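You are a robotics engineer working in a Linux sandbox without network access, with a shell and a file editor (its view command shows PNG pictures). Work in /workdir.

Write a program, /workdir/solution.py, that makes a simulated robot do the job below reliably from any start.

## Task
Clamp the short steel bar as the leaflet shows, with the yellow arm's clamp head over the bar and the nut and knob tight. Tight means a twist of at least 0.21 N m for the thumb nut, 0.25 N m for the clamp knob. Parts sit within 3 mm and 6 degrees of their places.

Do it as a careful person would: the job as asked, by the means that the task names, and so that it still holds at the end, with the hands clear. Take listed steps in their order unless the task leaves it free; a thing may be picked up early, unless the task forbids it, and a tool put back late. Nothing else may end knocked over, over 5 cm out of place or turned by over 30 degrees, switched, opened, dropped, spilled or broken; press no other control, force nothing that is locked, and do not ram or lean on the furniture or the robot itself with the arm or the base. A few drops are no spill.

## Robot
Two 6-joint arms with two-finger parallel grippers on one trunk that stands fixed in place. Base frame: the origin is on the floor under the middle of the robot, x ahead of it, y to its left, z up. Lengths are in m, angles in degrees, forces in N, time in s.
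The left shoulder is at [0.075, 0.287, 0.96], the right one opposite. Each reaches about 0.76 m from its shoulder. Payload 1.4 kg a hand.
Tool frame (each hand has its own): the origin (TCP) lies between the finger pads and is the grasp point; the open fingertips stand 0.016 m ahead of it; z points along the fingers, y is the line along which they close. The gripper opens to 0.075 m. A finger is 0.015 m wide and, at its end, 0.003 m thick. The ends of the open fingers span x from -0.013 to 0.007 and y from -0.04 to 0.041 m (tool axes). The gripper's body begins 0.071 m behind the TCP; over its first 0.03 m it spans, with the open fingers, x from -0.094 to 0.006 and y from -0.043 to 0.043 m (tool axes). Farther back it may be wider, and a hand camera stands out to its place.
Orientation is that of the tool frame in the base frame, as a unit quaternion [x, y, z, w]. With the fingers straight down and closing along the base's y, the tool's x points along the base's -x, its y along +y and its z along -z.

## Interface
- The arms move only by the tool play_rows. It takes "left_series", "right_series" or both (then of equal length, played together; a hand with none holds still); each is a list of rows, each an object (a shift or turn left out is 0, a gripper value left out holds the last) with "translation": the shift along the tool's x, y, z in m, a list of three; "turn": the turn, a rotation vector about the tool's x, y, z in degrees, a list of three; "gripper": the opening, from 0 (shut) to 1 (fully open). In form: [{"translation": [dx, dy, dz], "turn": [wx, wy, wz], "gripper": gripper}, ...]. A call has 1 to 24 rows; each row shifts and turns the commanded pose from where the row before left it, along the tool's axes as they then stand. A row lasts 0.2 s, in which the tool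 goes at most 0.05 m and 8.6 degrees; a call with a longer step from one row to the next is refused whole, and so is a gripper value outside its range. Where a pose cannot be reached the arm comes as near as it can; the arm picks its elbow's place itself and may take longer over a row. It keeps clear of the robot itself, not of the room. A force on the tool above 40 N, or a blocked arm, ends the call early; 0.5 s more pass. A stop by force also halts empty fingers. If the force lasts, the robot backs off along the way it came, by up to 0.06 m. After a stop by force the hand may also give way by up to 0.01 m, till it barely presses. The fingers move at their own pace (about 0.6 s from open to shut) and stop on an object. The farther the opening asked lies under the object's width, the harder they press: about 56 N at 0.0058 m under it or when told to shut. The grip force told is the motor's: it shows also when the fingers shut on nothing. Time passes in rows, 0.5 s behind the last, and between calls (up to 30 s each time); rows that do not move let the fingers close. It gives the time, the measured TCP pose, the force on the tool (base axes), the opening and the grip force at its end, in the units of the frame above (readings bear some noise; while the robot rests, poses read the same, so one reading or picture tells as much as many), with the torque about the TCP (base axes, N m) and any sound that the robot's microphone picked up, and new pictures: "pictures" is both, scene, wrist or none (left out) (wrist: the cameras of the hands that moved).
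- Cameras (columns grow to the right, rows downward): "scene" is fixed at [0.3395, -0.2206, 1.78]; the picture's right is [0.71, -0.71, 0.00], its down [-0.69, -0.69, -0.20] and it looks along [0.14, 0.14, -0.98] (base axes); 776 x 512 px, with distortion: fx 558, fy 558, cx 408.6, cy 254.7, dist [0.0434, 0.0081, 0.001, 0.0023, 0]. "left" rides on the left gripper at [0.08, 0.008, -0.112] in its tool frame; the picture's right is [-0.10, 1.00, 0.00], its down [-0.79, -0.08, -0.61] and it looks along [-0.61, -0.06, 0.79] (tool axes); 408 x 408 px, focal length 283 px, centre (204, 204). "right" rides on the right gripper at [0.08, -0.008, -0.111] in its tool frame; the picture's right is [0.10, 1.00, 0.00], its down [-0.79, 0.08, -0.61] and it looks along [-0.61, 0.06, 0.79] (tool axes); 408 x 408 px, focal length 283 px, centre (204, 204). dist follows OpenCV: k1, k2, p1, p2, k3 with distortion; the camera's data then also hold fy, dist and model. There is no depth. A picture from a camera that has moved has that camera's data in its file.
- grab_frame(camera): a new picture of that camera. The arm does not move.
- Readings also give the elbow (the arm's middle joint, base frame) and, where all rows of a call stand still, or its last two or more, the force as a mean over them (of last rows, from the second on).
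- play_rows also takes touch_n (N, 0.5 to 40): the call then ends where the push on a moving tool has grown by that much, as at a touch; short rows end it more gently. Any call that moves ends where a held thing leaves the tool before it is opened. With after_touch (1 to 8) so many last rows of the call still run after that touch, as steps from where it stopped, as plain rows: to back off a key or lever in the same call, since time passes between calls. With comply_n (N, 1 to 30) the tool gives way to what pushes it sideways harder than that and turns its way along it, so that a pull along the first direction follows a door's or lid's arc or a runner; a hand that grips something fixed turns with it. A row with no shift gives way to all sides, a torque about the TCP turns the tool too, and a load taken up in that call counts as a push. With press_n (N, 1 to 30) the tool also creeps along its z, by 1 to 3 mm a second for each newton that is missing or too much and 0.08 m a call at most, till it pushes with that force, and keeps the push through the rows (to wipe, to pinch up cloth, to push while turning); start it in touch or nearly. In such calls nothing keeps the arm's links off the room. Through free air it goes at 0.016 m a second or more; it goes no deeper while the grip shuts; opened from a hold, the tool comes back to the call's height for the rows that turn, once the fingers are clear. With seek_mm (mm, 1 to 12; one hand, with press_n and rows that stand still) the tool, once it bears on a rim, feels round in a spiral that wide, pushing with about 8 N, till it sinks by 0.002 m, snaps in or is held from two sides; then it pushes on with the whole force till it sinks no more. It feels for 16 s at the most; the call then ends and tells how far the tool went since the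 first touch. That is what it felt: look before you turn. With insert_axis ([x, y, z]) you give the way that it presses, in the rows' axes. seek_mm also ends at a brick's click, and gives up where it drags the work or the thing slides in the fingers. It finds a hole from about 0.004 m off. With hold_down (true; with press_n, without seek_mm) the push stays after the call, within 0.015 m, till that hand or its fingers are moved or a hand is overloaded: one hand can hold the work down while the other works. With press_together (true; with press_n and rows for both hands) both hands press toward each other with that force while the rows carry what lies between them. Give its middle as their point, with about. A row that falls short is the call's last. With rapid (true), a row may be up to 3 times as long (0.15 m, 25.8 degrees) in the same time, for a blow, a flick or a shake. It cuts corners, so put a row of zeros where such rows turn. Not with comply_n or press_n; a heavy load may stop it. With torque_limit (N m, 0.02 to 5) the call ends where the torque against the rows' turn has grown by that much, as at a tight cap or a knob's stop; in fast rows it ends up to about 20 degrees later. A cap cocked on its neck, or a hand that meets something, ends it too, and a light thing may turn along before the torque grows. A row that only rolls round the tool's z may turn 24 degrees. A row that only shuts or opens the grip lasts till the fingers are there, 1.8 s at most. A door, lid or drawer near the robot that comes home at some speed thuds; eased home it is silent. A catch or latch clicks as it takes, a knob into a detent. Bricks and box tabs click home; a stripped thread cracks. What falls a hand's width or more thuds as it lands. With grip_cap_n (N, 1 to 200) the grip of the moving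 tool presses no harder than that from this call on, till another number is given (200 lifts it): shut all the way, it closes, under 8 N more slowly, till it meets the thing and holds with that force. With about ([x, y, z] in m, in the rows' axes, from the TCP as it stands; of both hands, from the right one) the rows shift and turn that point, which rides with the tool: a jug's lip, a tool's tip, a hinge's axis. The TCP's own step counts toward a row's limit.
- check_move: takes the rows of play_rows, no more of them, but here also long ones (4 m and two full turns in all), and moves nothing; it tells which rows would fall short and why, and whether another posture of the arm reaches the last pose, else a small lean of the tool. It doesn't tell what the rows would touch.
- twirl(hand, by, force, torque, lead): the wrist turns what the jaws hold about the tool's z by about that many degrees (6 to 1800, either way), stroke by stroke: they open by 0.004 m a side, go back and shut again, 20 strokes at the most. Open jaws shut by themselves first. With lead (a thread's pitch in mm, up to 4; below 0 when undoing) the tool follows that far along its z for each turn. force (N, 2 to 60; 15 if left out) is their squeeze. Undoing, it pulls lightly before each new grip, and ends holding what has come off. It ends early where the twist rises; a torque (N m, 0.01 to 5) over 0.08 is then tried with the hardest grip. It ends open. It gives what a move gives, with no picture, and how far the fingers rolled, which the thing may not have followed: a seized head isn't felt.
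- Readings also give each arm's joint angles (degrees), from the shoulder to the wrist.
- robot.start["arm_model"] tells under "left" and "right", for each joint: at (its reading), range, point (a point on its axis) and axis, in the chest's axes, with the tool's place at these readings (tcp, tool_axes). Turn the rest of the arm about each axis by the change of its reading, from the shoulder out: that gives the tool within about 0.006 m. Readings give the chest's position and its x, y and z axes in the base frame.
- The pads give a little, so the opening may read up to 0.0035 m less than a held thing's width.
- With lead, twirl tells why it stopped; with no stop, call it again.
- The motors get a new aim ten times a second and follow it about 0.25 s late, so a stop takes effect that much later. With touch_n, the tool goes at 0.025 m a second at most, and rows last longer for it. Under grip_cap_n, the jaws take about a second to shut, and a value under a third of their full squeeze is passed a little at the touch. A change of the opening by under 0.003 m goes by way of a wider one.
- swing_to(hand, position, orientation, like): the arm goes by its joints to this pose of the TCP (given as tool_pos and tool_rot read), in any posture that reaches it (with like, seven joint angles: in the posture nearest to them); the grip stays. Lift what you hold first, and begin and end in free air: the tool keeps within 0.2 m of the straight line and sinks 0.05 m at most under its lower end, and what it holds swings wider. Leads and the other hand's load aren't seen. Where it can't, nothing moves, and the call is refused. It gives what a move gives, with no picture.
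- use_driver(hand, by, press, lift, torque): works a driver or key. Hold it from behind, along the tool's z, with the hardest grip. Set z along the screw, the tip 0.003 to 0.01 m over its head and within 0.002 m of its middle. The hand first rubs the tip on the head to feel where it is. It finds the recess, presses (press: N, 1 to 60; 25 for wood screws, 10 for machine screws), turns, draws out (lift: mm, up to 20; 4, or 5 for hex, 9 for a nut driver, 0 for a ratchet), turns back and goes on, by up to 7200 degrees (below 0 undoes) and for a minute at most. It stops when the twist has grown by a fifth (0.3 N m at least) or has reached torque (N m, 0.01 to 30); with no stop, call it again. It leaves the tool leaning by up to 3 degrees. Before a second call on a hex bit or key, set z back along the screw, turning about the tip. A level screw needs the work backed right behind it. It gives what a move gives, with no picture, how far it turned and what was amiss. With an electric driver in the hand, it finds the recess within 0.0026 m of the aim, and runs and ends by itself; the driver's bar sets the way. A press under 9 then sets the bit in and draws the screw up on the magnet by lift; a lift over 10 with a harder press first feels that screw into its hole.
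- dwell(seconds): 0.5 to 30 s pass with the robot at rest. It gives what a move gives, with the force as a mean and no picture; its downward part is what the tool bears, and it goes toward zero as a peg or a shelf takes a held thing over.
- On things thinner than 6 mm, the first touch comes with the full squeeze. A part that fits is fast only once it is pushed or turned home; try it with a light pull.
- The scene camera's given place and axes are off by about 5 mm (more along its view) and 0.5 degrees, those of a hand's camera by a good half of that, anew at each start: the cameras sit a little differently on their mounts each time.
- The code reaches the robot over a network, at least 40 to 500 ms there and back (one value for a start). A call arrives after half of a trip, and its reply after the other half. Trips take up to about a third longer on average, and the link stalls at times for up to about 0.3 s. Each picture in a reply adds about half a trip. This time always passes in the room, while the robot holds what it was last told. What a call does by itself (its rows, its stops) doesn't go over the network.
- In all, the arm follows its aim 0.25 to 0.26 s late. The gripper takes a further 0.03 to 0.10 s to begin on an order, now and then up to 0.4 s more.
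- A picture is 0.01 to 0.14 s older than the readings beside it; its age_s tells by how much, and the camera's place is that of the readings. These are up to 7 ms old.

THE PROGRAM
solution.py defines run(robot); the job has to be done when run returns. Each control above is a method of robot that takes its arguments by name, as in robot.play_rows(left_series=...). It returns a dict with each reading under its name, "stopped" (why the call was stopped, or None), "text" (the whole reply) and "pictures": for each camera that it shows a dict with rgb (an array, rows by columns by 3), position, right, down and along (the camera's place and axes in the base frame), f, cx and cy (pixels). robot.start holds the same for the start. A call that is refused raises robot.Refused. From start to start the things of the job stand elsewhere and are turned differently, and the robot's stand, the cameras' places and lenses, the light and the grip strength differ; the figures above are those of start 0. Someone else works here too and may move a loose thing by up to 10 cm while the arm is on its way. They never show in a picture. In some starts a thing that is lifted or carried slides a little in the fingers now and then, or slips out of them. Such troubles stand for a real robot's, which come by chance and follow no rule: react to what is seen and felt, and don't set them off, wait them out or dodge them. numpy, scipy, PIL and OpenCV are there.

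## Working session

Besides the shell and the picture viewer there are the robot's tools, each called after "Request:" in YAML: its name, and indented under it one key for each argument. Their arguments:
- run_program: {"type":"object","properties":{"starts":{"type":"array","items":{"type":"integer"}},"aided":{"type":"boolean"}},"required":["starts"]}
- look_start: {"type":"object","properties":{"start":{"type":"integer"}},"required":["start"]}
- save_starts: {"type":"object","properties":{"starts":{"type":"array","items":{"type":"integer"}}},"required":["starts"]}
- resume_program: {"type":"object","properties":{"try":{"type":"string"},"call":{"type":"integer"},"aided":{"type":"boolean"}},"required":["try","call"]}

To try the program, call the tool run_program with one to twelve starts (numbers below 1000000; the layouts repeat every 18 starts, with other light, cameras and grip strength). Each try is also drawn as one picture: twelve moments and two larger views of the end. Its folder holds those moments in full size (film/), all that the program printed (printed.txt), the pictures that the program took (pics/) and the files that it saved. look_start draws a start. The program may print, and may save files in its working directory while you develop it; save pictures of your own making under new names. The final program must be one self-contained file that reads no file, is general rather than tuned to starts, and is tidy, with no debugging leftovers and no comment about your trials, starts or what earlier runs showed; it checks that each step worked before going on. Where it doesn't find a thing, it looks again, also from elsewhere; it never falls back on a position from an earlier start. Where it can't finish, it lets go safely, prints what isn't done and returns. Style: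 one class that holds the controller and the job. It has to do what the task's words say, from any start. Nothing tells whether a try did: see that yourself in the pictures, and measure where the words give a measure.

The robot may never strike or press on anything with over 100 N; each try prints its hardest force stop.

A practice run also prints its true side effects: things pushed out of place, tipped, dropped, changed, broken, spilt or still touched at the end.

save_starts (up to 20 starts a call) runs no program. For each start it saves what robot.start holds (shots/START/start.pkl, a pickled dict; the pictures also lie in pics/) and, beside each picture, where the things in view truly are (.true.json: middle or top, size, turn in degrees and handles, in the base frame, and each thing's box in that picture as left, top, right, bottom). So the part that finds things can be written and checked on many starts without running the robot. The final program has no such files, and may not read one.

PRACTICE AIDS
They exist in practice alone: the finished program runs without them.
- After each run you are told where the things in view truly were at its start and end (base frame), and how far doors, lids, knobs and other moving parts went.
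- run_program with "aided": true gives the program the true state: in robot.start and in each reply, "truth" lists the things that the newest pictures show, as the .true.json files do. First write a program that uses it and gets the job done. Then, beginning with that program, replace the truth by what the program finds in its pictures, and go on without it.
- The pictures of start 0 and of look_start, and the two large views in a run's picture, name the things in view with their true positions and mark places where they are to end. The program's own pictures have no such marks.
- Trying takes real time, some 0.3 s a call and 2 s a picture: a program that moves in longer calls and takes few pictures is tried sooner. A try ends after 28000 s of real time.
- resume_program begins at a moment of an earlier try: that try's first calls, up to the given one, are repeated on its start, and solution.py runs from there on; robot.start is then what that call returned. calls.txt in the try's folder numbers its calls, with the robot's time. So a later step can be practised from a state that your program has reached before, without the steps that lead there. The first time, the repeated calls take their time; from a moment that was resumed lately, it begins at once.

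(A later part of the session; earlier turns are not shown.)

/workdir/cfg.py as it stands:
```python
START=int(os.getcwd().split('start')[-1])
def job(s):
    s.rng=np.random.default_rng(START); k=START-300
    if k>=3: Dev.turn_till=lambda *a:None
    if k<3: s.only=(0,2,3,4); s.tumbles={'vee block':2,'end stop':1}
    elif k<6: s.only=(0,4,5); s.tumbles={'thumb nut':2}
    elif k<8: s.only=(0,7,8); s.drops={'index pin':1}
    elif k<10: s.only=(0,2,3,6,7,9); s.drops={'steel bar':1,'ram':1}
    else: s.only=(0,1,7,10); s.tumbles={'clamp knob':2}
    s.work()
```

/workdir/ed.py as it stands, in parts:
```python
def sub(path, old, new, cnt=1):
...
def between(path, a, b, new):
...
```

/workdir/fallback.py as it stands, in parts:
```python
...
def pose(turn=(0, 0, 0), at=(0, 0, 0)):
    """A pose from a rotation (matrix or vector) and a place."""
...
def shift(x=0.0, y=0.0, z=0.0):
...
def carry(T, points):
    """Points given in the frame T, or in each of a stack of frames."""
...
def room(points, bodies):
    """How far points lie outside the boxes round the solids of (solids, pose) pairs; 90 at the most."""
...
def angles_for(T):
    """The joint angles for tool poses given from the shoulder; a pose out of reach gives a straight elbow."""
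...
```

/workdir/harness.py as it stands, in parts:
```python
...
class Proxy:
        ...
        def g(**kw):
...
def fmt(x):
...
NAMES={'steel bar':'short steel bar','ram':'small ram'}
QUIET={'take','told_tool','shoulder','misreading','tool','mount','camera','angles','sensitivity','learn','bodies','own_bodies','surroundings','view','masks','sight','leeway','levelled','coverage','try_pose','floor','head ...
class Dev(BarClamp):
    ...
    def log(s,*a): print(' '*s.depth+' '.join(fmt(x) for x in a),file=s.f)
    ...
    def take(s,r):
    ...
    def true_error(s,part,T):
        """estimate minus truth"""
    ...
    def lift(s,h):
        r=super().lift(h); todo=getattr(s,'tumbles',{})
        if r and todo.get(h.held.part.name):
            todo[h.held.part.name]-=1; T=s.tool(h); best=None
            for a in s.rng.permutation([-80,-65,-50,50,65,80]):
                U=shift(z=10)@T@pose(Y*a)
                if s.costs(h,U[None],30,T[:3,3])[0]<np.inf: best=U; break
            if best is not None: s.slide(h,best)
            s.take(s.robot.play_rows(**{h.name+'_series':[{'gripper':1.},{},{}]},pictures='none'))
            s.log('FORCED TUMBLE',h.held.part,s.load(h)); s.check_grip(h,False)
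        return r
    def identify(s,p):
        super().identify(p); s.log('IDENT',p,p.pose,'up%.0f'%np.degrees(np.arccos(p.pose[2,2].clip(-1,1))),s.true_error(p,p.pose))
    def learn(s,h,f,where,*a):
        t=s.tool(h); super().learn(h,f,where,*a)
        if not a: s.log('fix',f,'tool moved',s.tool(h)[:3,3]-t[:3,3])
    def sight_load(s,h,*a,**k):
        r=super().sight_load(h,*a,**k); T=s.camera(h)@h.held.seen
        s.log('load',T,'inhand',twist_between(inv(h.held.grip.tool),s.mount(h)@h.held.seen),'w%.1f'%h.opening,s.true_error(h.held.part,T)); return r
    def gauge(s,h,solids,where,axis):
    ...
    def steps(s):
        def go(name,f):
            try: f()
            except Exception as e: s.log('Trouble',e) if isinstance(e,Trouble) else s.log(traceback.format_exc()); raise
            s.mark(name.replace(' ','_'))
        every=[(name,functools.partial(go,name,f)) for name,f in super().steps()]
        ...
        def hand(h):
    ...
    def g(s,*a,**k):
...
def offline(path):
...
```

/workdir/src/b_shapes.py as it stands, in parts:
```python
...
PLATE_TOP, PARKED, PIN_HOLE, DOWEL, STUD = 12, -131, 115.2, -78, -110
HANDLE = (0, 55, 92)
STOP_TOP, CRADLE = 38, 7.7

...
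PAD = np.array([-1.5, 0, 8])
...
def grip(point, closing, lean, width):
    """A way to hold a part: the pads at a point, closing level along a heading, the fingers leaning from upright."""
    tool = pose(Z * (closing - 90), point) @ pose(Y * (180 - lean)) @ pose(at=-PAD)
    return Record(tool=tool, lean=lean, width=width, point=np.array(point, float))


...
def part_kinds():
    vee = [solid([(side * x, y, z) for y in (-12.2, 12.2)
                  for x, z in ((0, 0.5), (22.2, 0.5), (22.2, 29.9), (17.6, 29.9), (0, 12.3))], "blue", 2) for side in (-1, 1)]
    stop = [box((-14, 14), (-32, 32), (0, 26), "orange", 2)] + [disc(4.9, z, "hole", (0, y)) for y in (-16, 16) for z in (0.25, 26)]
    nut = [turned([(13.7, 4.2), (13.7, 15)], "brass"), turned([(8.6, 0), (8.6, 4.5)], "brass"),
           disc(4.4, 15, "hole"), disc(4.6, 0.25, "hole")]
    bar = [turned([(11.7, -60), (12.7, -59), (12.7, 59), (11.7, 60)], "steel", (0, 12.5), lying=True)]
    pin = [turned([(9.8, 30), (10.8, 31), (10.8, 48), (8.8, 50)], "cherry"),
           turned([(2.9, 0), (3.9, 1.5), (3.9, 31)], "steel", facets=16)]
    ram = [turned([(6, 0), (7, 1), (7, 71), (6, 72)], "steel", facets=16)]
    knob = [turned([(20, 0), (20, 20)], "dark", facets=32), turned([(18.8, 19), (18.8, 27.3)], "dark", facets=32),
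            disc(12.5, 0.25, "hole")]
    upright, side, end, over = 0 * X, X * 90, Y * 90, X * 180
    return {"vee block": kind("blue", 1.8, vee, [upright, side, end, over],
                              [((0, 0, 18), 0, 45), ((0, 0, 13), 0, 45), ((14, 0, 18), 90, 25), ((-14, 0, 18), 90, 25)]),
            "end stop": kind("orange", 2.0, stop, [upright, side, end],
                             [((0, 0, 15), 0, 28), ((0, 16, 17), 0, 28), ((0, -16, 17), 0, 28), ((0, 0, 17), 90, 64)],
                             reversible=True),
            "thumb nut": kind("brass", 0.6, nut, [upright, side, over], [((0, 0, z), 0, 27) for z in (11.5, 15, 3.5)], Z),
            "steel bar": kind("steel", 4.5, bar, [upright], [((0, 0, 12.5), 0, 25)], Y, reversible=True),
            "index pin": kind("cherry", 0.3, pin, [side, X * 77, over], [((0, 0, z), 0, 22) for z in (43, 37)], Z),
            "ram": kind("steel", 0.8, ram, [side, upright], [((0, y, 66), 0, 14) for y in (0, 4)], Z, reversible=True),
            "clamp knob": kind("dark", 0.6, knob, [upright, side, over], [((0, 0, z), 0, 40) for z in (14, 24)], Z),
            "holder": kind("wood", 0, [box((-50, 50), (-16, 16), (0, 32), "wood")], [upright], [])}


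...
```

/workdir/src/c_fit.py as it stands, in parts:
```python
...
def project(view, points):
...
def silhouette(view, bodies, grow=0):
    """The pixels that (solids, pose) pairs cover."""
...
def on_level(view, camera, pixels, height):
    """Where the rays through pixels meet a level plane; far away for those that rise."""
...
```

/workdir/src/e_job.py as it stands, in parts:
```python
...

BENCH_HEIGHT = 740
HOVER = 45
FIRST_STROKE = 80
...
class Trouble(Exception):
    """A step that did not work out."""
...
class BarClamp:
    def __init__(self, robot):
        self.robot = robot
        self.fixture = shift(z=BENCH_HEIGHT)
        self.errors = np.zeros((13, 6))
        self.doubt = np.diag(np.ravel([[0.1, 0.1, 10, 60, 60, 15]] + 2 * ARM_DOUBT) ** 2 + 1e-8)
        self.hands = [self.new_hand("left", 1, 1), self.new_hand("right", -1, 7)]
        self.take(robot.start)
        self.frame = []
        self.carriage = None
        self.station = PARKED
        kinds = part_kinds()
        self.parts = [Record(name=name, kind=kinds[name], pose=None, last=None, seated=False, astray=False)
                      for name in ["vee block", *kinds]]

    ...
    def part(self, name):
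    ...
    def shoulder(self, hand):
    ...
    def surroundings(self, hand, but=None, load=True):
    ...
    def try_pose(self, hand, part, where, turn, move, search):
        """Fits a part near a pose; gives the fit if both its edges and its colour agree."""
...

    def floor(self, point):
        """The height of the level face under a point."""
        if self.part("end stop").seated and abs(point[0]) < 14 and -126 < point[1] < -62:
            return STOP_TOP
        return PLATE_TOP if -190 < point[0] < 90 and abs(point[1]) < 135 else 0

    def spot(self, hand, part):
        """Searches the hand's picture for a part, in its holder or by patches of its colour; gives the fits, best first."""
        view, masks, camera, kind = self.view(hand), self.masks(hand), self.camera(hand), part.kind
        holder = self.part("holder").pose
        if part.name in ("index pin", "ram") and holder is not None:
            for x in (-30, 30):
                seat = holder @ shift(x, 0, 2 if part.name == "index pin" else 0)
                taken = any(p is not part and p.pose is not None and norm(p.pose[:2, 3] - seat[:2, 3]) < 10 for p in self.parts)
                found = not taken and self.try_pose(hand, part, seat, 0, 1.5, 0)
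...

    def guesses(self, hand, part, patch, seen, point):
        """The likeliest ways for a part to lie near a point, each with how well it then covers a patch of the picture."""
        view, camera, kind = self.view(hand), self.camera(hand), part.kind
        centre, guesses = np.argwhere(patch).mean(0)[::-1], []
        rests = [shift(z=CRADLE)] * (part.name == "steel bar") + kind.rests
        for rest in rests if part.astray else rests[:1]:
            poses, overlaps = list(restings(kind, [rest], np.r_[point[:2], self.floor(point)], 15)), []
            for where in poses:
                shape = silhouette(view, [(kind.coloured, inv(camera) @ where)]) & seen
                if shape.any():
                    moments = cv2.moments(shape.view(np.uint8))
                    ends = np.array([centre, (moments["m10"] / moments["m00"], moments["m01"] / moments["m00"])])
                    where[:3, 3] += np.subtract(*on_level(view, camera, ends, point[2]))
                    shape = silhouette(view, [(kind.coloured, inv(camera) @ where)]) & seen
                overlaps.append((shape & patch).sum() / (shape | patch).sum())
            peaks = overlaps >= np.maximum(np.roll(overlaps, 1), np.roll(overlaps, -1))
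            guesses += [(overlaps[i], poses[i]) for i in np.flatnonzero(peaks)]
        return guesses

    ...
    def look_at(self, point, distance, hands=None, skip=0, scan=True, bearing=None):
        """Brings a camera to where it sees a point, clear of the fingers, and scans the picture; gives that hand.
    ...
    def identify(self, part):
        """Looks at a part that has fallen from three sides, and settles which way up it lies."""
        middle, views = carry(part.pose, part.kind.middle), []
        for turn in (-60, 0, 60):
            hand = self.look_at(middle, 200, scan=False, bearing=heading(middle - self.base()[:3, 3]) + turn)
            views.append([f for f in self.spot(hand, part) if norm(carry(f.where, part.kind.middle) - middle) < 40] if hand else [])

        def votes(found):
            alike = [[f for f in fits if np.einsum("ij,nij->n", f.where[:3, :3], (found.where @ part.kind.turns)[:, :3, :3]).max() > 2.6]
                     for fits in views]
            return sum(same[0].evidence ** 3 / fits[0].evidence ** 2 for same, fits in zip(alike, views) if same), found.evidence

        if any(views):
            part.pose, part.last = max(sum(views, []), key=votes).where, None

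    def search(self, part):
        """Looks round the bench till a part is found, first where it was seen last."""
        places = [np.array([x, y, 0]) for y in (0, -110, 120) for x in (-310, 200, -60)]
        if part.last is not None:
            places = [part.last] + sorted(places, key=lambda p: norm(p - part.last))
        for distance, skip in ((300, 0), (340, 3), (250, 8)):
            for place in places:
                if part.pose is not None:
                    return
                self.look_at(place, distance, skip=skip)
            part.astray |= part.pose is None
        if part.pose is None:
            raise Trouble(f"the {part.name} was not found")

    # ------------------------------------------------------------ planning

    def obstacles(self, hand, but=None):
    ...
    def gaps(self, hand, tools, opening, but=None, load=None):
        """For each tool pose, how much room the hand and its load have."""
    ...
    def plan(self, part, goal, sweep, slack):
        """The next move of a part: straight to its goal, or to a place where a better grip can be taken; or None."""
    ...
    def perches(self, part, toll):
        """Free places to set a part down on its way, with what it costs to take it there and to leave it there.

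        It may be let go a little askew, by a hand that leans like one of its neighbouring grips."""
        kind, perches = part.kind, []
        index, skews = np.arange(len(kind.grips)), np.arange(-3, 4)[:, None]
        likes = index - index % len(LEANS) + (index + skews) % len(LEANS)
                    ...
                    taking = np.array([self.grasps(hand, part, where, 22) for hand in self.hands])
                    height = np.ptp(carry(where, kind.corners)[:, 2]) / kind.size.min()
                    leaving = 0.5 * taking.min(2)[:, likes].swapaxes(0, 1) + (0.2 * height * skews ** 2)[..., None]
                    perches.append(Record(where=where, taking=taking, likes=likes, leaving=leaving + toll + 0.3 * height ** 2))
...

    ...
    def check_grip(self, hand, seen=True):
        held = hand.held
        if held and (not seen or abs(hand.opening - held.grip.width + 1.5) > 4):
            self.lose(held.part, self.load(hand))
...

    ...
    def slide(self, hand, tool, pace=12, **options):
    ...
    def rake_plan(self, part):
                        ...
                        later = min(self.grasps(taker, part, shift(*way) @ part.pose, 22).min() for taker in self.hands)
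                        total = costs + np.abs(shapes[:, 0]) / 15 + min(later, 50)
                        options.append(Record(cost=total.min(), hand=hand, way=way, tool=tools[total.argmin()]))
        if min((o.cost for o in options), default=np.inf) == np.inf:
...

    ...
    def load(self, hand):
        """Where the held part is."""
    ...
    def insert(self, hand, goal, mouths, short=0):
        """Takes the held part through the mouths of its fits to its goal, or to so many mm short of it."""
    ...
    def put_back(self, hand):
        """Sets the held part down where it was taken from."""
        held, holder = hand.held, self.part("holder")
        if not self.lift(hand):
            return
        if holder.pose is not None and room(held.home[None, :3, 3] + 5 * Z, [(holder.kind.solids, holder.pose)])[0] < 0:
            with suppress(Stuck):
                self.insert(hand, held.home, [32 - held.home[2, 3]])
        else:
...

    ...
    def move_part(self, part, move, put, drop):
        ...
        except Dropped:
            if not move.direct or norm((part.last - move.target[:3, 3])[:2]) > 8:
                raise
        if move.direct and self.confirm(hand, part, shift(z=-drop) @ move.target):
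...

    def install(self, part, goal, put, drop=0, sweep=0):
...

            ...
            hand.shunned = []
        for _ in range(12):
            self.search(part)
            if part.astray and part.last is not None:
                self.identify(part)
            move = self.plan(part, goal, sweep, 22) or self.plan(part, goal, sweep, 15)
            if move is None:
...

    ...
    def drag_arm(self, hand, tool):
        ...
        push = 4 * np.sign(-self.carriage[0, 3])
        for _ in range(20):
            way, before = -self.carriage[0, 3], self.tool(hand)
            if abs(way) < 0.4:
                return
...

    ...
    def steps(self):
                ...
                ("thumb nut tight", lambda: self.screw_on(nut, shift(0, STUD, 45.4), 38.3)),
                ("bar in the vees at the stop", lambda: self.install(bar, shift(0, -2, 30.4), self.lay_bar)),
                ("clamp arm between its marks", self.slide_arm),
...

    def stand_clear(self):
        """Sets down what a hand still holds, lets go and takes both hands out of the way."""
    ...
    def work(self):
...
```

View /workdir/v/a.png

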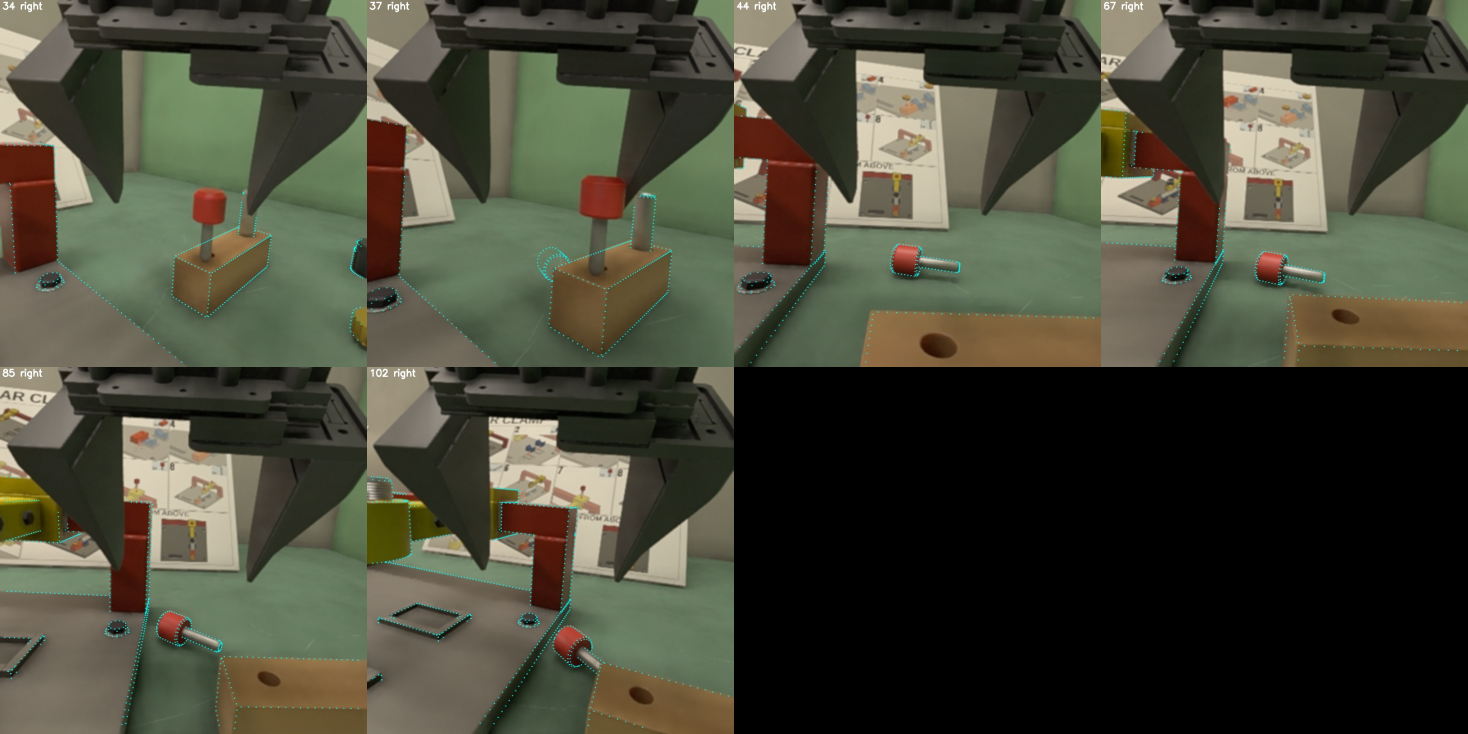

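```bash
cd /workdir; cat ed.py; cp -r src src_bak1; cat > e1.py <<'E'
from ed import *
sub(B,'STOP_TOP, CRADLE = 38, 7.7','STOP_TOP, HOLDER_TOP, CRADLE, VEES = 38, 32, 7.7, 30.4')
sub(B,'''    """A way to hold a part: the pads at a point, closing level along a heading, the fingers leaning from upright."""
    tool = pose(Z * (closing - 90), point) @ pose(Y * (180 - lean)) @ pose(at=-PAD)
''','''    """A way to hold a part: the pads at a point, closing along a heading or end to end, the fingers at a lean."""
    across = X * 90 if closing == "ends" else Z * (closing - 90)
    tool = pose(across, point) @ pose(Y * (180 - lean)) @ pose(at=-PAD)
''')
sub(B,'''[((0, 0, z), 0, 27) for z in (11.5, 15, 3.5)], Z),''','''
                              [((0, 0, z), 0, 27) for z in (11.5, 15, 3.5)] + [((0, 0, 7.5), "ends", 15)], Z),''')
sub(B,'''[side, X * 77, over], [((0, 0, z), 0, 22) for z in (43, 37)], Z),''','''[side, over, upright],
                              [((0, 0, z), 0, 22) for z in (43, 37)] + [((0, 0, 25), "ends", 50)], Z),''')
sub(B,'''[((0, 0, z), 0, 40) for z in (14, 24)], Z),''','''
                               [((0, 0, z), 0, 40) for z in (14, 24)] + [((0, 0, 13.6), "ends", 27)], Z),''')
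sub(B,'''[upright, side, over], 
''','''[upright, side, over],
''',2) if False else None
t=open(B).read().replace(', \n',',\n'); open(B,'w').write(t)
sub(B,'(0, 32), "wood")','(0, HOLDER_TOP), "wood")')
sub(Ej,'''            return STOP_TOP
''','''            return STOP_TOP
        if self.over_holder(point):
            return HOLDER_TOP
''')
sub(Ej,'''    def floor(self, point):''','''    def over_holder(self, point):
        holder = self.part("holder")
        return holder.pose is not None and room(np.array([[*point[:2], 5]]), [(holder.kind.solids, holder.pose)])[0] < 0

    def floor(self, point):''')
between(Ej,'    def spot(self, hand, part):','    def guesses(self','''    def in_holder(self, hand, part):
        """The fits of the pin or the ram standing in the holder or, if it has fallen, on it."""
        holder, fits = self.part("holder").pose, []
        if part.name in HOLDER_SEATS and holder is not None:
            for x in (-30, 30):
                seat = holder @ shift(x, 0, HOLDER_SEATS[part.name])
                if not any(p is not part and p.pose is not None and norm(p.pose[:2, 3] - seat[:2, 3]) < 10 for p in self.parts):
                    fits.append(self.try_pose(hand, part, seat, 0, 1.5, 0))
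                    fits.append(part.astray and self.try_pose(hand, part, holder @ shift(x, 0, HOLDER_TOP), 0, 5, 3))
        return [found for found in fits if found]

    def patches(self, hand, part):
        """The patches of a part's colour and size on the bench, as (mask, place) pairs, and the pixels that count."""
        view, masks, camera, kind = self.view(hand), self.masks(hand), self.camera(hand), part.kind
        known = self.surroundings(hand, (kind.solids, part.pose))
        seen = masks["any"] & ~silhouette(view, [([s for s in solids if s.colour in (kind.colour, "red", "yellow")], T)
                                                 for solids, T in known], 2)
        mask = masks[kind.colour] & seen
        if kind.colour == "steel":
            mask &= masks["bright"] | ~silhouette(view, known[:1], 4)
        mask = cv2.morphologyEx(mask.astype(np.uint8), cv2.MORPH_OPEN, np.ones((3, 3)))
        _, labels, stats, centres = cv2.connectedComponentsWithStats(mask)
        sides, patches = np.sort(kind.size), []
        leftmost = BENCH_END if part.astray and kind.colour not in ("dark", "brass") else NEIGHBOUR
        for label in 1 + np.argsort(-stats[1:, 4])[:12]:
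            for level in (0, PLATE_TOP, HOLDER_TOP, STOP_TOP) if part.astray else (0,):
                point = on_level(view, camera, centres[label:label + 1], level + sides[0] / 2)[0]
                area = stats[label, 4] * (carry(inv(camera), point)[2] / view.f) ** 2
                if (0.3 * sides[0] * sides[1] < area < 2.2 * sides[1] * sides[2] and leftmost < point[0] < 460
                        and BENCH_FRONT < point[1] < 300 and self.floor(point) == level
                        and all(norm((point - phantom)[:2]) > 20 for phantom in part.phantoms)):
                    patches.append((labels == label, point))
        return patches, seen

    def spot(self, hand, part):
        """Searches the hand's picture for a part, in its holder or by patches of its colour; gives the fits, best first."""
        fits = self.in_holder(hand, part)
        if part.astray or part.name not in HOLDER_SEATS:
            patches, seen = self.patches(hand, part)
            guesses = [guess for patch, point in patches for guess in self.guesses(hand, part, patch, seen, point)]
            for overlap, where in sorted(guesses, key=lambda g: -g[0])[:12 if part.astray else 3]:
                found = overlap > 0.4 and self.try_pose(hand, part, where, 12, 4, 0)
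                if found and found.share / part.kind.contrast + found.cover.share + overlap > 1.7:
                    found.evidence *= overlap
                    fits.append(found)
        return sorted(fits, key=lambda f: -f.evidence)

''')
sub(Ej,'''        rests = [shift(z=CRADLE)] * (part.name == "steel bar") + kind.rests
''','''        borne = shift(z=VEES - PLATE_TOP if self.floor(point) else CRADLE)
        rests = [borne] * (part.name == "steel bar") + kind.rests
''')
sub(Ej,'''BENCH_HEIGHT = 740
''','''BENCH_HEIGHT, BENCH_FRONT, BENCH_END = 740, -172, -720
NEIGHBOUR = -560  # beyond this lie another job's parts, some of them like the nut and the knob
HOLDER_SEATS = {"index pin": 2, "ram": 0}
''')
sub(Ej,'''last=None, seated=False, astray=False)''','''last=None, seated=False, astray=False, phantoms=[])''')
sub(Ej,'''        """Looks at a part that has fallen from three sides, and settles which way up it lies."""''','''        """Looks at a part that has fallen from three sides, and settles which way up it lies, or that it was none."""''')
sub(Ej,'''        if any(views):
            part.pose, part.last = max(sum(views, []), key=votes).where, None
''','''        if any(f.evidence > 0.06 * part.kind.size.max() for f in sum(views, [])):
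            part.pose, part.last = max(sum(views, []), key=votes).where, None
        else:
            part.pose = None
            part.phantoms.append(middle)
''')
sub(Ej,'''        for distance, skip in ((300, 0), (340, 3), (250, 8)):
            for place in places:
                if part.pose is not None:
                    return
                self.look_at(place, distance, skip=skip)
            part.astray |= part.pose is None
        if part.pose is None:
            raise Trouble(f"the {part.name} was not found")
''','''        for distance, skip in ((300, 0), (340, 3), (250, 8)):
            for place in places + [np.array([x, 0, 0]) for x in (-520, 360)] * part.astray:
                if part.pose is None:
                    self.look_at(place, distance, skip=skip)
                if part.pose is not None and part.astray and part.last is not None:
                    self.identify(part)
                if part.pose is not None:
                    return
            part.astray, part.phantoms = True, []
        raise Trouble(f"the {part.name} was not found")
''')
sub(Ej,'''        for _ in range(12):
            self.search(part)
            if part.astray and part.last is not None:
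                self.identify(part)
''','''        for _ in range(20):
            self.search(part)
''')
sub(Ej,'''                    height = np.ptp(carry(where, kind.corners)[:, 2]) / kind.size.min()
''','''                    corners = carry(where, kind.corners) - (0, 0, self.floor((x, y)))
                    height = corners[:, 2].max() / np.ptp(corners[corners[:, 2] < 1], axis=0).max()
''')
sub(Ej,'''        held, holder = hand.held, self.part("holder")
''','''        held = hand.held
''')
sub(Ej,'''        if holder.pose is not None and room(held.home[None, :3, 3] + 5 * Z, [(holder.kind.solids, holder.pose)])[0] < 0:
            with suppress(Stuck):
                self.insert(hand, held.home, [32 - held.home[2, 3]])''','''        if self.over_holder(held.home[:3, 3]) and held.home[2, 3] < 10:
            with suppress(Stuck):
                self.insert(hand, held.home, [HOLDER_TOP - held.home[2, 3]])''')
sub(Ej,'[:2]) > 8:\n                raise','[:2]) > 20:\n                raise')
sub(Ej,'shift(0, -2, 30.4)','shift(0, -2, VEES)')
sub(Ej,'''                        total = costs + np.abs(shapes[:, 0]) / 15 + min(later, 50)
''','''                        afar = min(norm((middle + way - self.shoulder(taker)[:3, 3])[:2]) for taker in self.hands)
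                        total = costs + np.abs(shapes[:, 0]) / 15 + min(later, 20 + afar / 8)
''')
E
python3 e1.py; sed -i "s/'route'}/'route','over_holder','in_holder','patches'}/" harness.py; python3 - <<'E'
import re
t=open('/workdir/harness.py').read()
t=t.replace("super().identify(p); s.log('IDENT',p,p.pose,'up%.0f'%np.degrees(np.arccos(p.pose[2,2].clip(-1,1))),s.true_error(p,p.pose))",
"""super().identify(p)
        if p.pose is None: s.log('IDENT PHANTOM',p,p.phantoms[-1],s.true_error(p,shift(*p.phantoms[-1])))
        else: s.log('IDENT',p,p.pose,'up%.0f'%np.degrees(np.arccos(p.pose[2,2].clip(-1,1))),s.true_error(p,p.pose))
    def spot(s,h,p):
        r=super().spot(h,p)
        if p.astray and r: s.log('spot',p,*['%s u%.0f ev%.1f;'%(carry(f.where,p.kind.middle).round(),np.degrees(np.arccos(f.where[2,2].clip(-1,1))),f.evidence) for f in r[:3]])
        return r""")
t=t.replace("        r=super().lift(h); todo=getattr(s,'tumbles',{})\n","""        todo=getattr(s,'slips',{})
        if todo.get(h.held.part.name):
            todo[h.held.part.name]-=1; s.slide(h,shift(z=HOVER)@s.tool(h))
            s.take(s.robot.play_rows(**{h.name+'_series':[{'gripper':1.},{},{}]},pictures='none'))
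            s.log('FORCED SLIP',h.held.part,s.load(h)); s.check_grip(h,False)
        r=super().lift(h); todo=getattr(s,'tumbles',{})
""")
t=t.replace("s.log(traceback.format_exc()); raise\n","s.log(traceback.format_exc()); print('FAILED',name,e); (s.stand_clear() if getattr(s,'goon',0) else exec('raise'))\n")
open('/workdir/harness.py','w').write(t)
E
grep -n "goon" harness.py; grep -n '"ends"' src/*
```

```text
def sub(path, old, new, cnt=1):
    t=open(path).read()
    assert t.count(old)>=1, (path, old[:60])
    assert cnt!=1 or t.count(old)==1, ('multi', old[:60])
    open(path,'w').write(t.replace(old,new))
def between(path, a, b, new):
    t=open(path).read(); i=t.index(a); j=t.index(b,i) if b else len(t)
    open(path,'w').write(t[:i]+new+t[j:])
A,B,C,D,Ej=['/workdir/src/'+x for x in('a_geom.py','b_shapes.py','c_fit.py','d_arm.py','e_job.py')]
133:            except Exception as e: s.log('Trouble',e) if isinstance(e,Trouble) else s.log(traceback.format_exc()); print('FAILED',name,e); (s.stand_clear() if getattr(s,'goon',0) else exec('raise'))
src/b_shapes.py:74:    across = X * 90 if closing == "ends" else Z * (closing - 90)
src/b_shapes.py:114:                              [((0, 0, z), 0, 27) for z in (11.5, 15, 3.5)] + [((0, 0, 7.5), "ends", 15)], Z),
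src/b_shapes.py:117:                              [((0, 0, z), 0, 22) for z in (43, 37)] + [((0, 0, 25), "ends", 50)], Z),
src/b_shapes.py:120:                               [((0, 0, z), 0, 40) for z in (14, 24)] + [((0, 0, 13.6), "ends", 27)], Z),
```

```bash
cd /workdir; cat > t37.py <<'E'
from harness import *
import glob
for f in ['v0044r','v0067r','v0102r']:
    s=offline('runs/043_start306/ck/'+f+'.pkl'); p=s.part('index pin')
    m=s.plan(p,shift(0,115.2,86.2),0,22)
    if m is None: m=s.plan(p,shift(0,115.2,86.2),0,15)
for f in ['v0034r','v0035r','v0036r','v0037r']:
    s=offline('runs/043_start306/ck/'+f+'.pkl'); p=s.part('index pin'); p.pose=None; h=[h for h in s.hands if h.view is not None][0]; s.spot(h,p)
for f in sorted(glob.glob('runs/043_start308/ck/v01[2-9]*.pkl'))+sorted(glob.glob('runs/043_start309/ck/v00[7-9]*.pkl')):
    s=offline(f); p=s.part('steel bar'); p.pose=None; h=[h for h in s.hands if h.view is not None][0]
    if h.held or not p.astray: continue
    c=carry(inv(s.camera(h)),np.array([0,0,43.])); print(f[9:],project(h.view,c).round(),c[2].round(),end=' '); 
    if not s.spot(h,p): print()
E
python3 t37.py 2>&1 | cut -c1-200
```

```text
>plan index pin <0.0 115.2 86.2 y0 t0> 0 22 @44
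>plan index pin <0.0 115.2 86.2 y0 t0> 0 15 @44
>plan index pin <0.0 115.2 86.2 y0 t0> 0 22 @67
>plan index pin <0.0 115.2 86.2 y0 t0> 0 15 @67
>plan index pin <0.0 115.2 86.2 y0 t0> 0 22 @102
>plan index pin <0.0 115.2 86.2 y0 t0> 0 15 @102
spot index pin [148.  -3.  57.] u1 ev32.4;
spot index pin [147.  -3.  56.] u1 ev26.7; [169.  26.  25.] u0 ev3.4; [180.  45.  11.] u90 ev1.1;
spot index pin [149.  -2.  58.] u1 ev23.8;
spot index pin [149.  -3.  58.] u1 ev22.2;
start308/ck/v0124l.pkl [189. 181.] 173.0 
start308/ck/v0125l.pkl [213. 138.] 262.0 
start308/ck/v0126l.pkl [230. 174.] 313.0 
start308/ck/v0127l.pkl [571.  99.] 166.0 
start308/ck/v0128l.pkl [323. 237.] 323.0 
start308/ck/v0130r.pkl [ 95. 244.] 329.0 
start308/ck/v0131r.pkl [-694. -299.] 53.0 
start308/ck/v0134r.pkl [-1123.  -341.] 38.0 
start308/ck/v0139r.pkl [-1613.  -430.] 29.0 
start308/ck/v0141r.pkl [ 96. 261.] 368.0 
start308/ck/v0142r.pkl [148. 212.] 342.0 spot steel bar [170. -70.  20.] u0 ev0.1;
start308/ck/v0143r.pkl [ 881. -835.] 29.0 
start308/ck/v0144r.pkl [632.  26.] 105.0 
start308/ck/v0145r.pkl [424. 182.] 220.0 spot steel bar [-78. 288.  13.] u0 ev4.0; [-68. 275.  20.] u0 ev1.2;
start308/ck/v0146r.pkl [772. -34.] 81.0 
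start308/ck/v0148r.pkl [405. 127.] 244.0 
start308/ck/v0149r.pkl [453. 128.] 244.0 
start308/ck/v0150r.pkl [461.  71.] 184.0 
start308/ck/v0151r.pkl [579. -69.] 94.0 
start308/ck/v0152r.pkl [150. 213.] 344.0 
start308/ck/v0153r.pkl [129. 136.] 268.0 
start308/ck/v0154r.pkl [144. -12.] 148.0 
start308/ck/v0155r.pkl [-242.   48.] 210.0 
start308/ck/v0156r.pkl [-337.  -67.] 152.0 
start308/ck/v0158l.pkl [  1. 263.] 369.0 spot steel bar [-161.  290.   13.] u0 ev0.3;
start308/ck/v0159l.pkl [-183.  202.] 231.0 
start308/ck/v0160l.pkl [-2896.  -743.] 26.0 
start308/ck/v0161l.pkl [-31322. -57495.] -85.0 
start308/ck/v0162l.pkl [-72. 264.] 297.0 
start308/ck/v0172l.pkl [-89. 317.] 282.0 
start308/ck/v0174l.pkl [-2201. -1596.] 24.0 
start308/ck/v0175l.pkl [58. 74.] 206.0 
start308/ck/v0176l.pkl [  3. 260.] 369.0 spot steel bar [43. 12. 26.] u1 ev0.8;
start308/ck/v0177l.pkl [167.  80.] 151.0 
start308/ck/v0179r.pkl [225.  81.] 149.0 
start308/ck/v0180r.pkl [259. 128.] 180.0 
start308/ck/v0181r.pkl [285. 150.] 159.0 spot steel bar [ 25. 293.  20.] u0 ev1.9;
start308/ck/v0184l.pkl [191. 117.] 173.0 
start308/ck/v0186r.pkl [202. 113.] 170.0 
start308/ck/v0187r.pkl [221. 130.] 180.0 
start308/ck/v0188r.pkl [241. 158.] 159.0 
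start308/ck/v0198r.pkl [232. 193.] 138.0 
start309/ck/v0072l.pkl [-93. 176.] 193.0 
start309/ck/v0073l.pkl [113. 245.] 358.0 
start309/ck/v0074l.pkl [374. 231.] 320.0 
start309/ck/v0075l.pkl [178. 265.] 384.0 
start309/ck/v0077r.pkl [-96. 160.] 226.0 spot steel bar [-112.  215.   20.] u0 ev0.5;
start309/ck/v0079l.pkl [420. 285.] 261.0 
start309/ck/v0081l.pkl [447. 325.] 247.0 
start309/ck/v0084l.pkl [464. 341.] 234.0 
start309/ck/v0086l.pkl [428. 281.] 271.0 
start309/ck/v0088l.pkl [425. 279.] 273.0 
start309/ck/v0089l.pkl [371. 248.] 354.0 
start309/ck/v0090l.pkl [304. 188.] 323.0 
start309/ck/v0091l.pkl [152. 342.] 404.0 
start309/ck/v0092l.pkl [191. 175.] 304.0 
start309/ck/v0093l.pkl [516. 116.] 184.0 
start309/ck/v0094l.pkl [299. 213.] 341.0 
start309/ck/v0096r.pkl [ 69. 199.] 309.0 
start309/ck/v0098l.pkl [477. 205.] 199.0 
```

```bash
cd /workdir; cat > t38.py <<'E'
from harness import *
for f in ['v0044r','v0067r','v0085r','v0102r']:
    s=offline('runs/043_start306/ck/'+f+'.pkl'); p=s.part('index pin')
    h=s.hands[1]; k=p.kind; tools=(p.pose@k.tools[144:]).reshape(-1,4,4)
    lev=(tools[:,2,2]<-.2)&(abs(tools[:,2,1])<.3); T=tools[lev]
    ok=np.ones(len(T),bool)
    for rise in(0,45):
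        a=angles_for(inv(s.shoulder(h))@shift(z=rise)@T)-s.errors[h.row]
        sl=np.minimum(a-RANGES[:,0]-(0,0,14,0,0,0),RANGES[:,1]-a); ok&=sl.min(1)>0
        print(rise,len(T),'reach',(sl.min(1)>0).sum(),(sl>0).sum(0))
    g,b=s.gaps(h,T[ok],65,(k.solids,p.pose)) if ok.any() else ([],0)
    print(np.sort(g)[-5:], np.unique(np.degrees(np.arccos(-T[ok][:,2,2])).round()))
ims=[]
for f in ['v0124l','v0125l','v0126l','v0187r']:
    s=offline('runs/043_start308/ck/'+f+'.pkl'); p=s.part('steel bar'); p.pose=None; h=[h for h in s.hands if h.view is not None][0]
    P,seen=s.patches(h,p); m=s.masks(h)
    print(f,[(a.sum(),b.round()) for a,b in P]); fd=s.try_pose(h,p,shift(0,0,VEES),2,5,3); print(fd and (fd.share,fd.cover.share,fd.evidence,fmt(fd.where)))
    im=(255*(h.view.rgb[...,::-1]/255)**.75).astype(np.uint8); i2=im//3; i2[m['steel']&seen]=(120,0,0); i2[m['bright']&seen]=(255,100,0)
    for a,b in P: i2[a]=(0,255,255)
    ims.append(np.vstack([im[::-1,::-1],i2[::-1,::-1]]))
cv2.imwrite('v/a.png',cv2.resize(np.hstack(ims),None,fx=.8,fy=.8))
E
python3 t38.py 2>&1 | cut -c1-200
```

```text
0 1116 reach 180 [1116 1116  180  612 1116 1116]
45 1116 reach 180 [1116 1116  180  576 1116 1116]
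[-5.45 -5.45 -5.45 -5.45 -5.45] [55. 60. 65. 70. 75.]
0 1116 reach 252 [1116 1116  252  612 1116 1116]
45 1116 reach 252 [1116 1116  252  576 1116 1116]
[-3.13 -3.13 -3.13 -3.13 -3.13] [45. 50. 55. 60. 65. 70. 75.]
0 1116 reach 324 [1116 1116  324  612 1116 1116]
45 1116 reach 324 [1116 1116  324  576 1116 1116]
[-6.24 -6.24 -6.24 -6.24 -6.24] [35. 40. 45. 50. 55. 60. 65. 70. 75.]
0 1116 reach 360 [1116 1116  360  612 1116 1116]
45 1116 reach 360 [1116 1116  360  576 1116 1116]
[-6.96 -6.96 -6.96 -6.96 -6.96] [30. 35. 40. 45. 50. 55. 60. 65. 70. 75.]
v0124l [(np.int64(14801), array([-49.,  75.,  25.])), (np.int64(1580), array([-1., 37., 25.])), (np.int64(722), array([158., -91.,  13.]))]
(np.float64(0.5367338942089175), np.float64(0.84), np.float64(31.7567969277213), '<0.1 0.9 31.3 y-0 t1>')
v0125l [(np.int64(1101), array([22., -4., 25.])), (np.int64(179), array([153., -81.,  13.]))]
(np.float64(0.5594763935533144), np.float64(0.9591078066914498), np.float64(31.27511785786331), '<0.3 -0.2 29.9 y-0 t0>')
v0126l [(np.int64(640), array([ 29., -19.,  25.])), (np.int64(292), array([149., -89.,  13.]))]
(np.float64(0.5016353329029671), np.float64(0.9279279279279279), np.float64(14.669817953824479), '<-5.2 0.4 28.3 y1 t1>')
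v0187r []
(np.float64(0.6319503302726025), np.float64(0.931899641577061), np.float64(47.14406660988785), '<0.3 -0.3 30.8 y-0 t1>')
```

View /workdir/v/a.png

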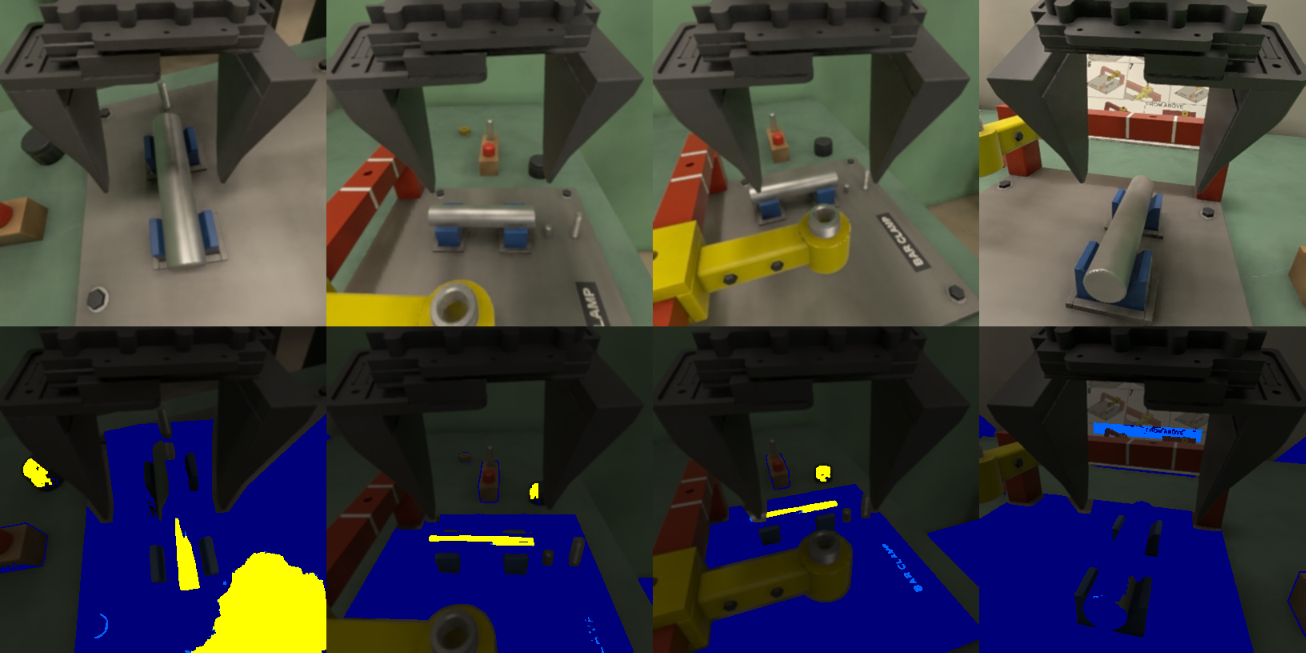

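```bash
cd /workdir; cat > e2.py <<'E'
from ed import *
between(Ej,'    def in_holder(self','    def patches(self','''    def seats(self, part):
        """The hollows and raised faces that a steel part is likely to be in or on, each with how far off it may be."""
        holder, seats = self.part("holder").pose, []
        if part.name in HOLDER_SEATS and holder is not None:
            for x in (-30, 30):
                seat = holder @ shift(x, 0, HOLDER_SEATS[part.name])
                if not any(p is not part and p.pose is not None and norm(p.pose[:2, 3] - seat[:2, 3]) < 10 for p in self.parts):
                    seats += [(seat, 1.5)] + [(holder @ shift(x, 0, HOLDER_TOP), 5)] * part.astray
        if part.name == "steel bar" and part.astray:
            seats += [(shift(0, y, VEES), 5) for y in (0, 18)]
        return seats

''')
between(Ej,'    def spot(self','    def guesses(self','''    def spot(self, hand, part):
        """Searches the hand's picture for a part, in its seats and by patches of its colour; gives the fits, best first."""
        fits = [self.try_pose(hand, part, seat, 1, move, 3 * (move > 2)) for seat, move in self.seats(part)]
        if part.astray or part.name not in HOLDER_SEATS:
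            patches, seen = self.patches(hand, part)
            guesses = [guess for patch, point in patches for guess in self.guesses(hand, part, patch, seen, point)]
            for overlap, where in sorted(guesses, key=lambda g: -g[0])[:12 if part.astray else 3]:
                if part.kind.colour == "steel" and part.astray:
                    found = overlap > 0.15 and self.try_pose(hand, part, where, 8, 10, 3)
                    fits.append(found and found.share > 0.3 and found)
                    continue
                found = overlap > 0.4 and self.try_pose(hand, part, where, 12, 4, 0)
                if found and found.share / part.kind.contrast + found.cover.share + overlap > 1.7:
                    found.evidence *= overlap
                    fits.append(found)
        return sorted(filter(None, fits), key=lambda f: -f.evidence)

''')
sub(Ej,'''        borne = shift(z=VEES - PLATE_TOP if self.floor(point) else CRADLE)
        rests = [borne] * (part.name == "steel bar") + kind.rests
''','''        rests = [shift(z=CRADLE)] * (part.name == "steel bar" and self.floor(point) == 0) + kind.rests
''')
sub(Ej,'''            views.append([f for f in self.spot(hand, part) if norm(carry(f.where, part.kind.middle) - middle) < 40] if hand else [])
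''','''            fits = filter(None, self.spot(hand, part) or [self.try_pose(hand, part, part.pose, 4, 5, 3)]) if hand else []
            views.append([f for f in fits if norm(carry(f.where, part.kind.middle) - middle) < 40])
''')
E
python3 e2.py; sed -i "s/'in_holder'/'seats'/" harness.py; sed -i '3,6d' t37.py; time python3 t37.py 2>&1 | grep spot | cut -c1-200
```

```text
spot index pin [148.  -3.  57.] u1 ev32.4;
spot index pin [147.  -3.  56.] u1 ev26.7; [169.  26.  25.] u0 ev3.4; [180.  45.  11.] u90 ev1.1;
spot index pin [149.  -2.  58.] u1 ev23.8;
spot index pin [149.  -3.  58.] u1 ev22.2;
start308/ck/v0124l.pkl [189. 181.] 173.0 spot steel bar [-0.  1. 44.] u1 ev31.4; [-0.  1. 44.] u0 ev28.1;
start308/ck/v0125l.pkl [213. 138.] 262.0 spot steel bar [ 0. -0. 42.] u0 ev31.6; [-0. 19. 43.] u0 ev13.9;
start308/ck/v0126l.pkl [230. 174.] 313.0 spot steel bar [-5.  0. 41.] u0 ev14.7; [16. -7. 24.] u1 ev8.6; [-7. 19. 42.] u0 ev5.1;
start308/ck/v0142r.pkl [148. 212.] 342.0 spot steel bar [ 0.  0. 43.] u0 ev25.4; [ 0. 19. 42.] u1 ev10.4;
start308/ck/v0145r.pkl [424. 182.] 220.0 spot steel bar [ 0. -1. 42.] u1 ev6.8; [-71. 287.  13.] u0 ev4.8; [-66. 263.  20.] u0 ev4.5;
start308/ck/v0148r.pkl [405. 127.] 244.0 spot steel bar [ 0. -0. 43.] u0 ev15.4; [-0. 17. 43.] u0 ev7.1;
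start308/ck/v0152r.pkl [150. 213.] 344.0 spot steel bar [ 0.  0. 43.] u0 ev28.6; [ 0. 19. 42.] u2 ev11.1; [177. -67.  13.] u0 ev1.7;
start308/ck/v0153r.pkl [129. 136.] 268.0 spot steel bar [-0.  0. 43.] u0 ev43.0; [ 0.  1. 42.] u0 ev35.1;
start308/ck/v0154r.pkl [144. -12.] 148.0 spot steel bar [-0.  1. 43.] u0 ev25.3; [-0. 22. 43.] u0 ev15.7;
start308/ck/v0158l.pkl [  1. 263.] 369.0 spot steel bar [-8. 18. 42.] u2 ev0.8;
start308/ck/v0175l.pkl [58. 74.] 206.0 spot steel bar [ 0.  0. 42.] u0 ev19.2; [ 0. 16. 42.] u0 ev13.8;
start308/ck/v0176l.pkl [  3. 260.] 369.0 spot steel bar [45. 13. 25.] u1 ev2.3; [-6. 18. 42.] u0 ev2.0; [-6. -0. 42.] u0 ev2.0;
start308/ck/v0177l.pkl [167.  80.] 151.0 spot steel bar [ 0.  0. 43.] u1 ev24.8; [ 0. 16. 43.] u1 ev15.5; [19.  2. 24.] u1 ev9.5;
start308/ck/v0179r.pkl [225.  81.] 149.0 spot steel bar [ 0.  0. 43.] u2 ev40.6; [ 1. 18. 42.] u1 ev24.2;
start308/ck/v0180r.pkl [259. 128.] 180.0 spot steel bar [ 0. -0. 43.] u0 ev37.1; [ 0.  0. 43.] u0 ev29.2;
start308/ck/v0181r.pkl [285. 150.] 159.0 spot steel bar [-0.  0. 43.] u3 ev34.9; [-1. 18. 42.] u1 ev15.1; [ 25. 293.  20.] u0 ev0.5;
start308/ck/v0184l.pkl [191. 117.] 173.0 spot steel bar [ 1. -0. 42.] u0 ev20.2; [ 1. -0. 42.] u0 ev15.3;
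start308/ck/v0186r.pkl [202. 113.] 170.0 spot steel bar [-0.  1. 43.] u2 ev25.6; [ 1. 17. 42.] u0 ev12.4;
start308/ck/v0187r.pkl [221. 130.] 180.0 spot steel bar [ 0. -0. 43.] u1 ev47.1; [ 0.  0. 43.] u1 ev37.7;
start308/ck/v0188r.pkl [241. 158.] 159.0 spot steel bar [ 0.  0. 43.] u1 ev37.8; [ 0.  0. 43.] u1 ev30.2;
start308/ck/v0198r.pkl [232. 193.] 138.0 spot steel bar [ 0.  0. 43.] u1 ev28.6; [ 0.  1. 43.] u1 ev23.1;
start309/ck/v0090l.pkl [304. 188.] 323.0 spot steel bar [ 0. 26. 44.] u1 ev1.0;
start309/ck/v0092l.pkl [191. 175.] 304.0 spot steel bar [ 3.  7. 43.] u3 ev1.1; [ 3.  8. 43.] u3 ev0.7;
real	1m47.375s
user	1m43.437s
sys	0m1.098s
```

```bash
cd /workdir; cat > e3.py <<'E'
from ed import *
between(Ej,'''                if part.kind.colour == "steel" and part.astray:''','    def guesses(self','''                if part.astray and part.kind.colour == "steel" and overlap > 0.15:
                    fits.append(self.try_pose(hand, part, where, 8, 10, 3))
                elif overlap > 0.4:
                    found = self.try_pose(hand, part, where, 12, 4, 0)
                    if found and found.share / part.kind.contrast + found.cover.share + overlap > 1.7:
                        found.evidence *= overlap
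                        fits.append(found)
        least = 0.02 * part.kind.size.max() * part.astray
        return sorted((f for f in fits if f and f.evidence > least), key=lambda f: -f.evidence)

''')
E
python3 e3.py; cat > cfg.py <<'E'
START=int(os.getcwd().split('start')[-1])
def job(s):
    s.rng=np.random.default_rng(START); s.goon=1
    s.only=(0,2,3,6,7,8,9); s.slips={'steel bar':1,'index pin':1,'ram':1}
    s.work()
E
python3 t37.py 2>&1 | grep spot | cut -c1-200 | head -8
```

```text
spot index pin [148.  -3.  57.] u1 ev32.4;
spot index pin [147.  -3.  56.] u1 ev26.7; [169.  26.  25.] u0 ev3.4; [180.  45.  11.] u90 ev1.1;
spot index pin [149.  -2.  58.] u1 ev23.8;
spot index pin [149.  -3.  58.] u1 ev22.2;
start308/ck/v0124l.pkl [189. 181.] 173.0 spot steel bar [-0.  1. 44.] u1 ev31.4; [-0.  1. 44.] u0 ev28.1;
start308/ck/v0125l.pkl [213. 138.] 262.0 spot steel bar [ 0. -0. 42.] u0 ev31.6; [-0. 19. 43.] u0 ev13.9; [19. -4. 25.] u0 ev4.3;
start308/ck/v0126l.pkl [230. 174.] 313.0 spot steel bar [-5.  0. 41.] u0 ev14.7; [16. -7. 24.] u1 ev8.6; [-7. 19. 42.] u0 ev5.1;
start308/ck/v0142r.pkl [148. 212.] 342.0 spot steel bar [ 0.  0. 43.] u0 ev25.4; [ 0. 19. 42.] u1 ev10.4;
```

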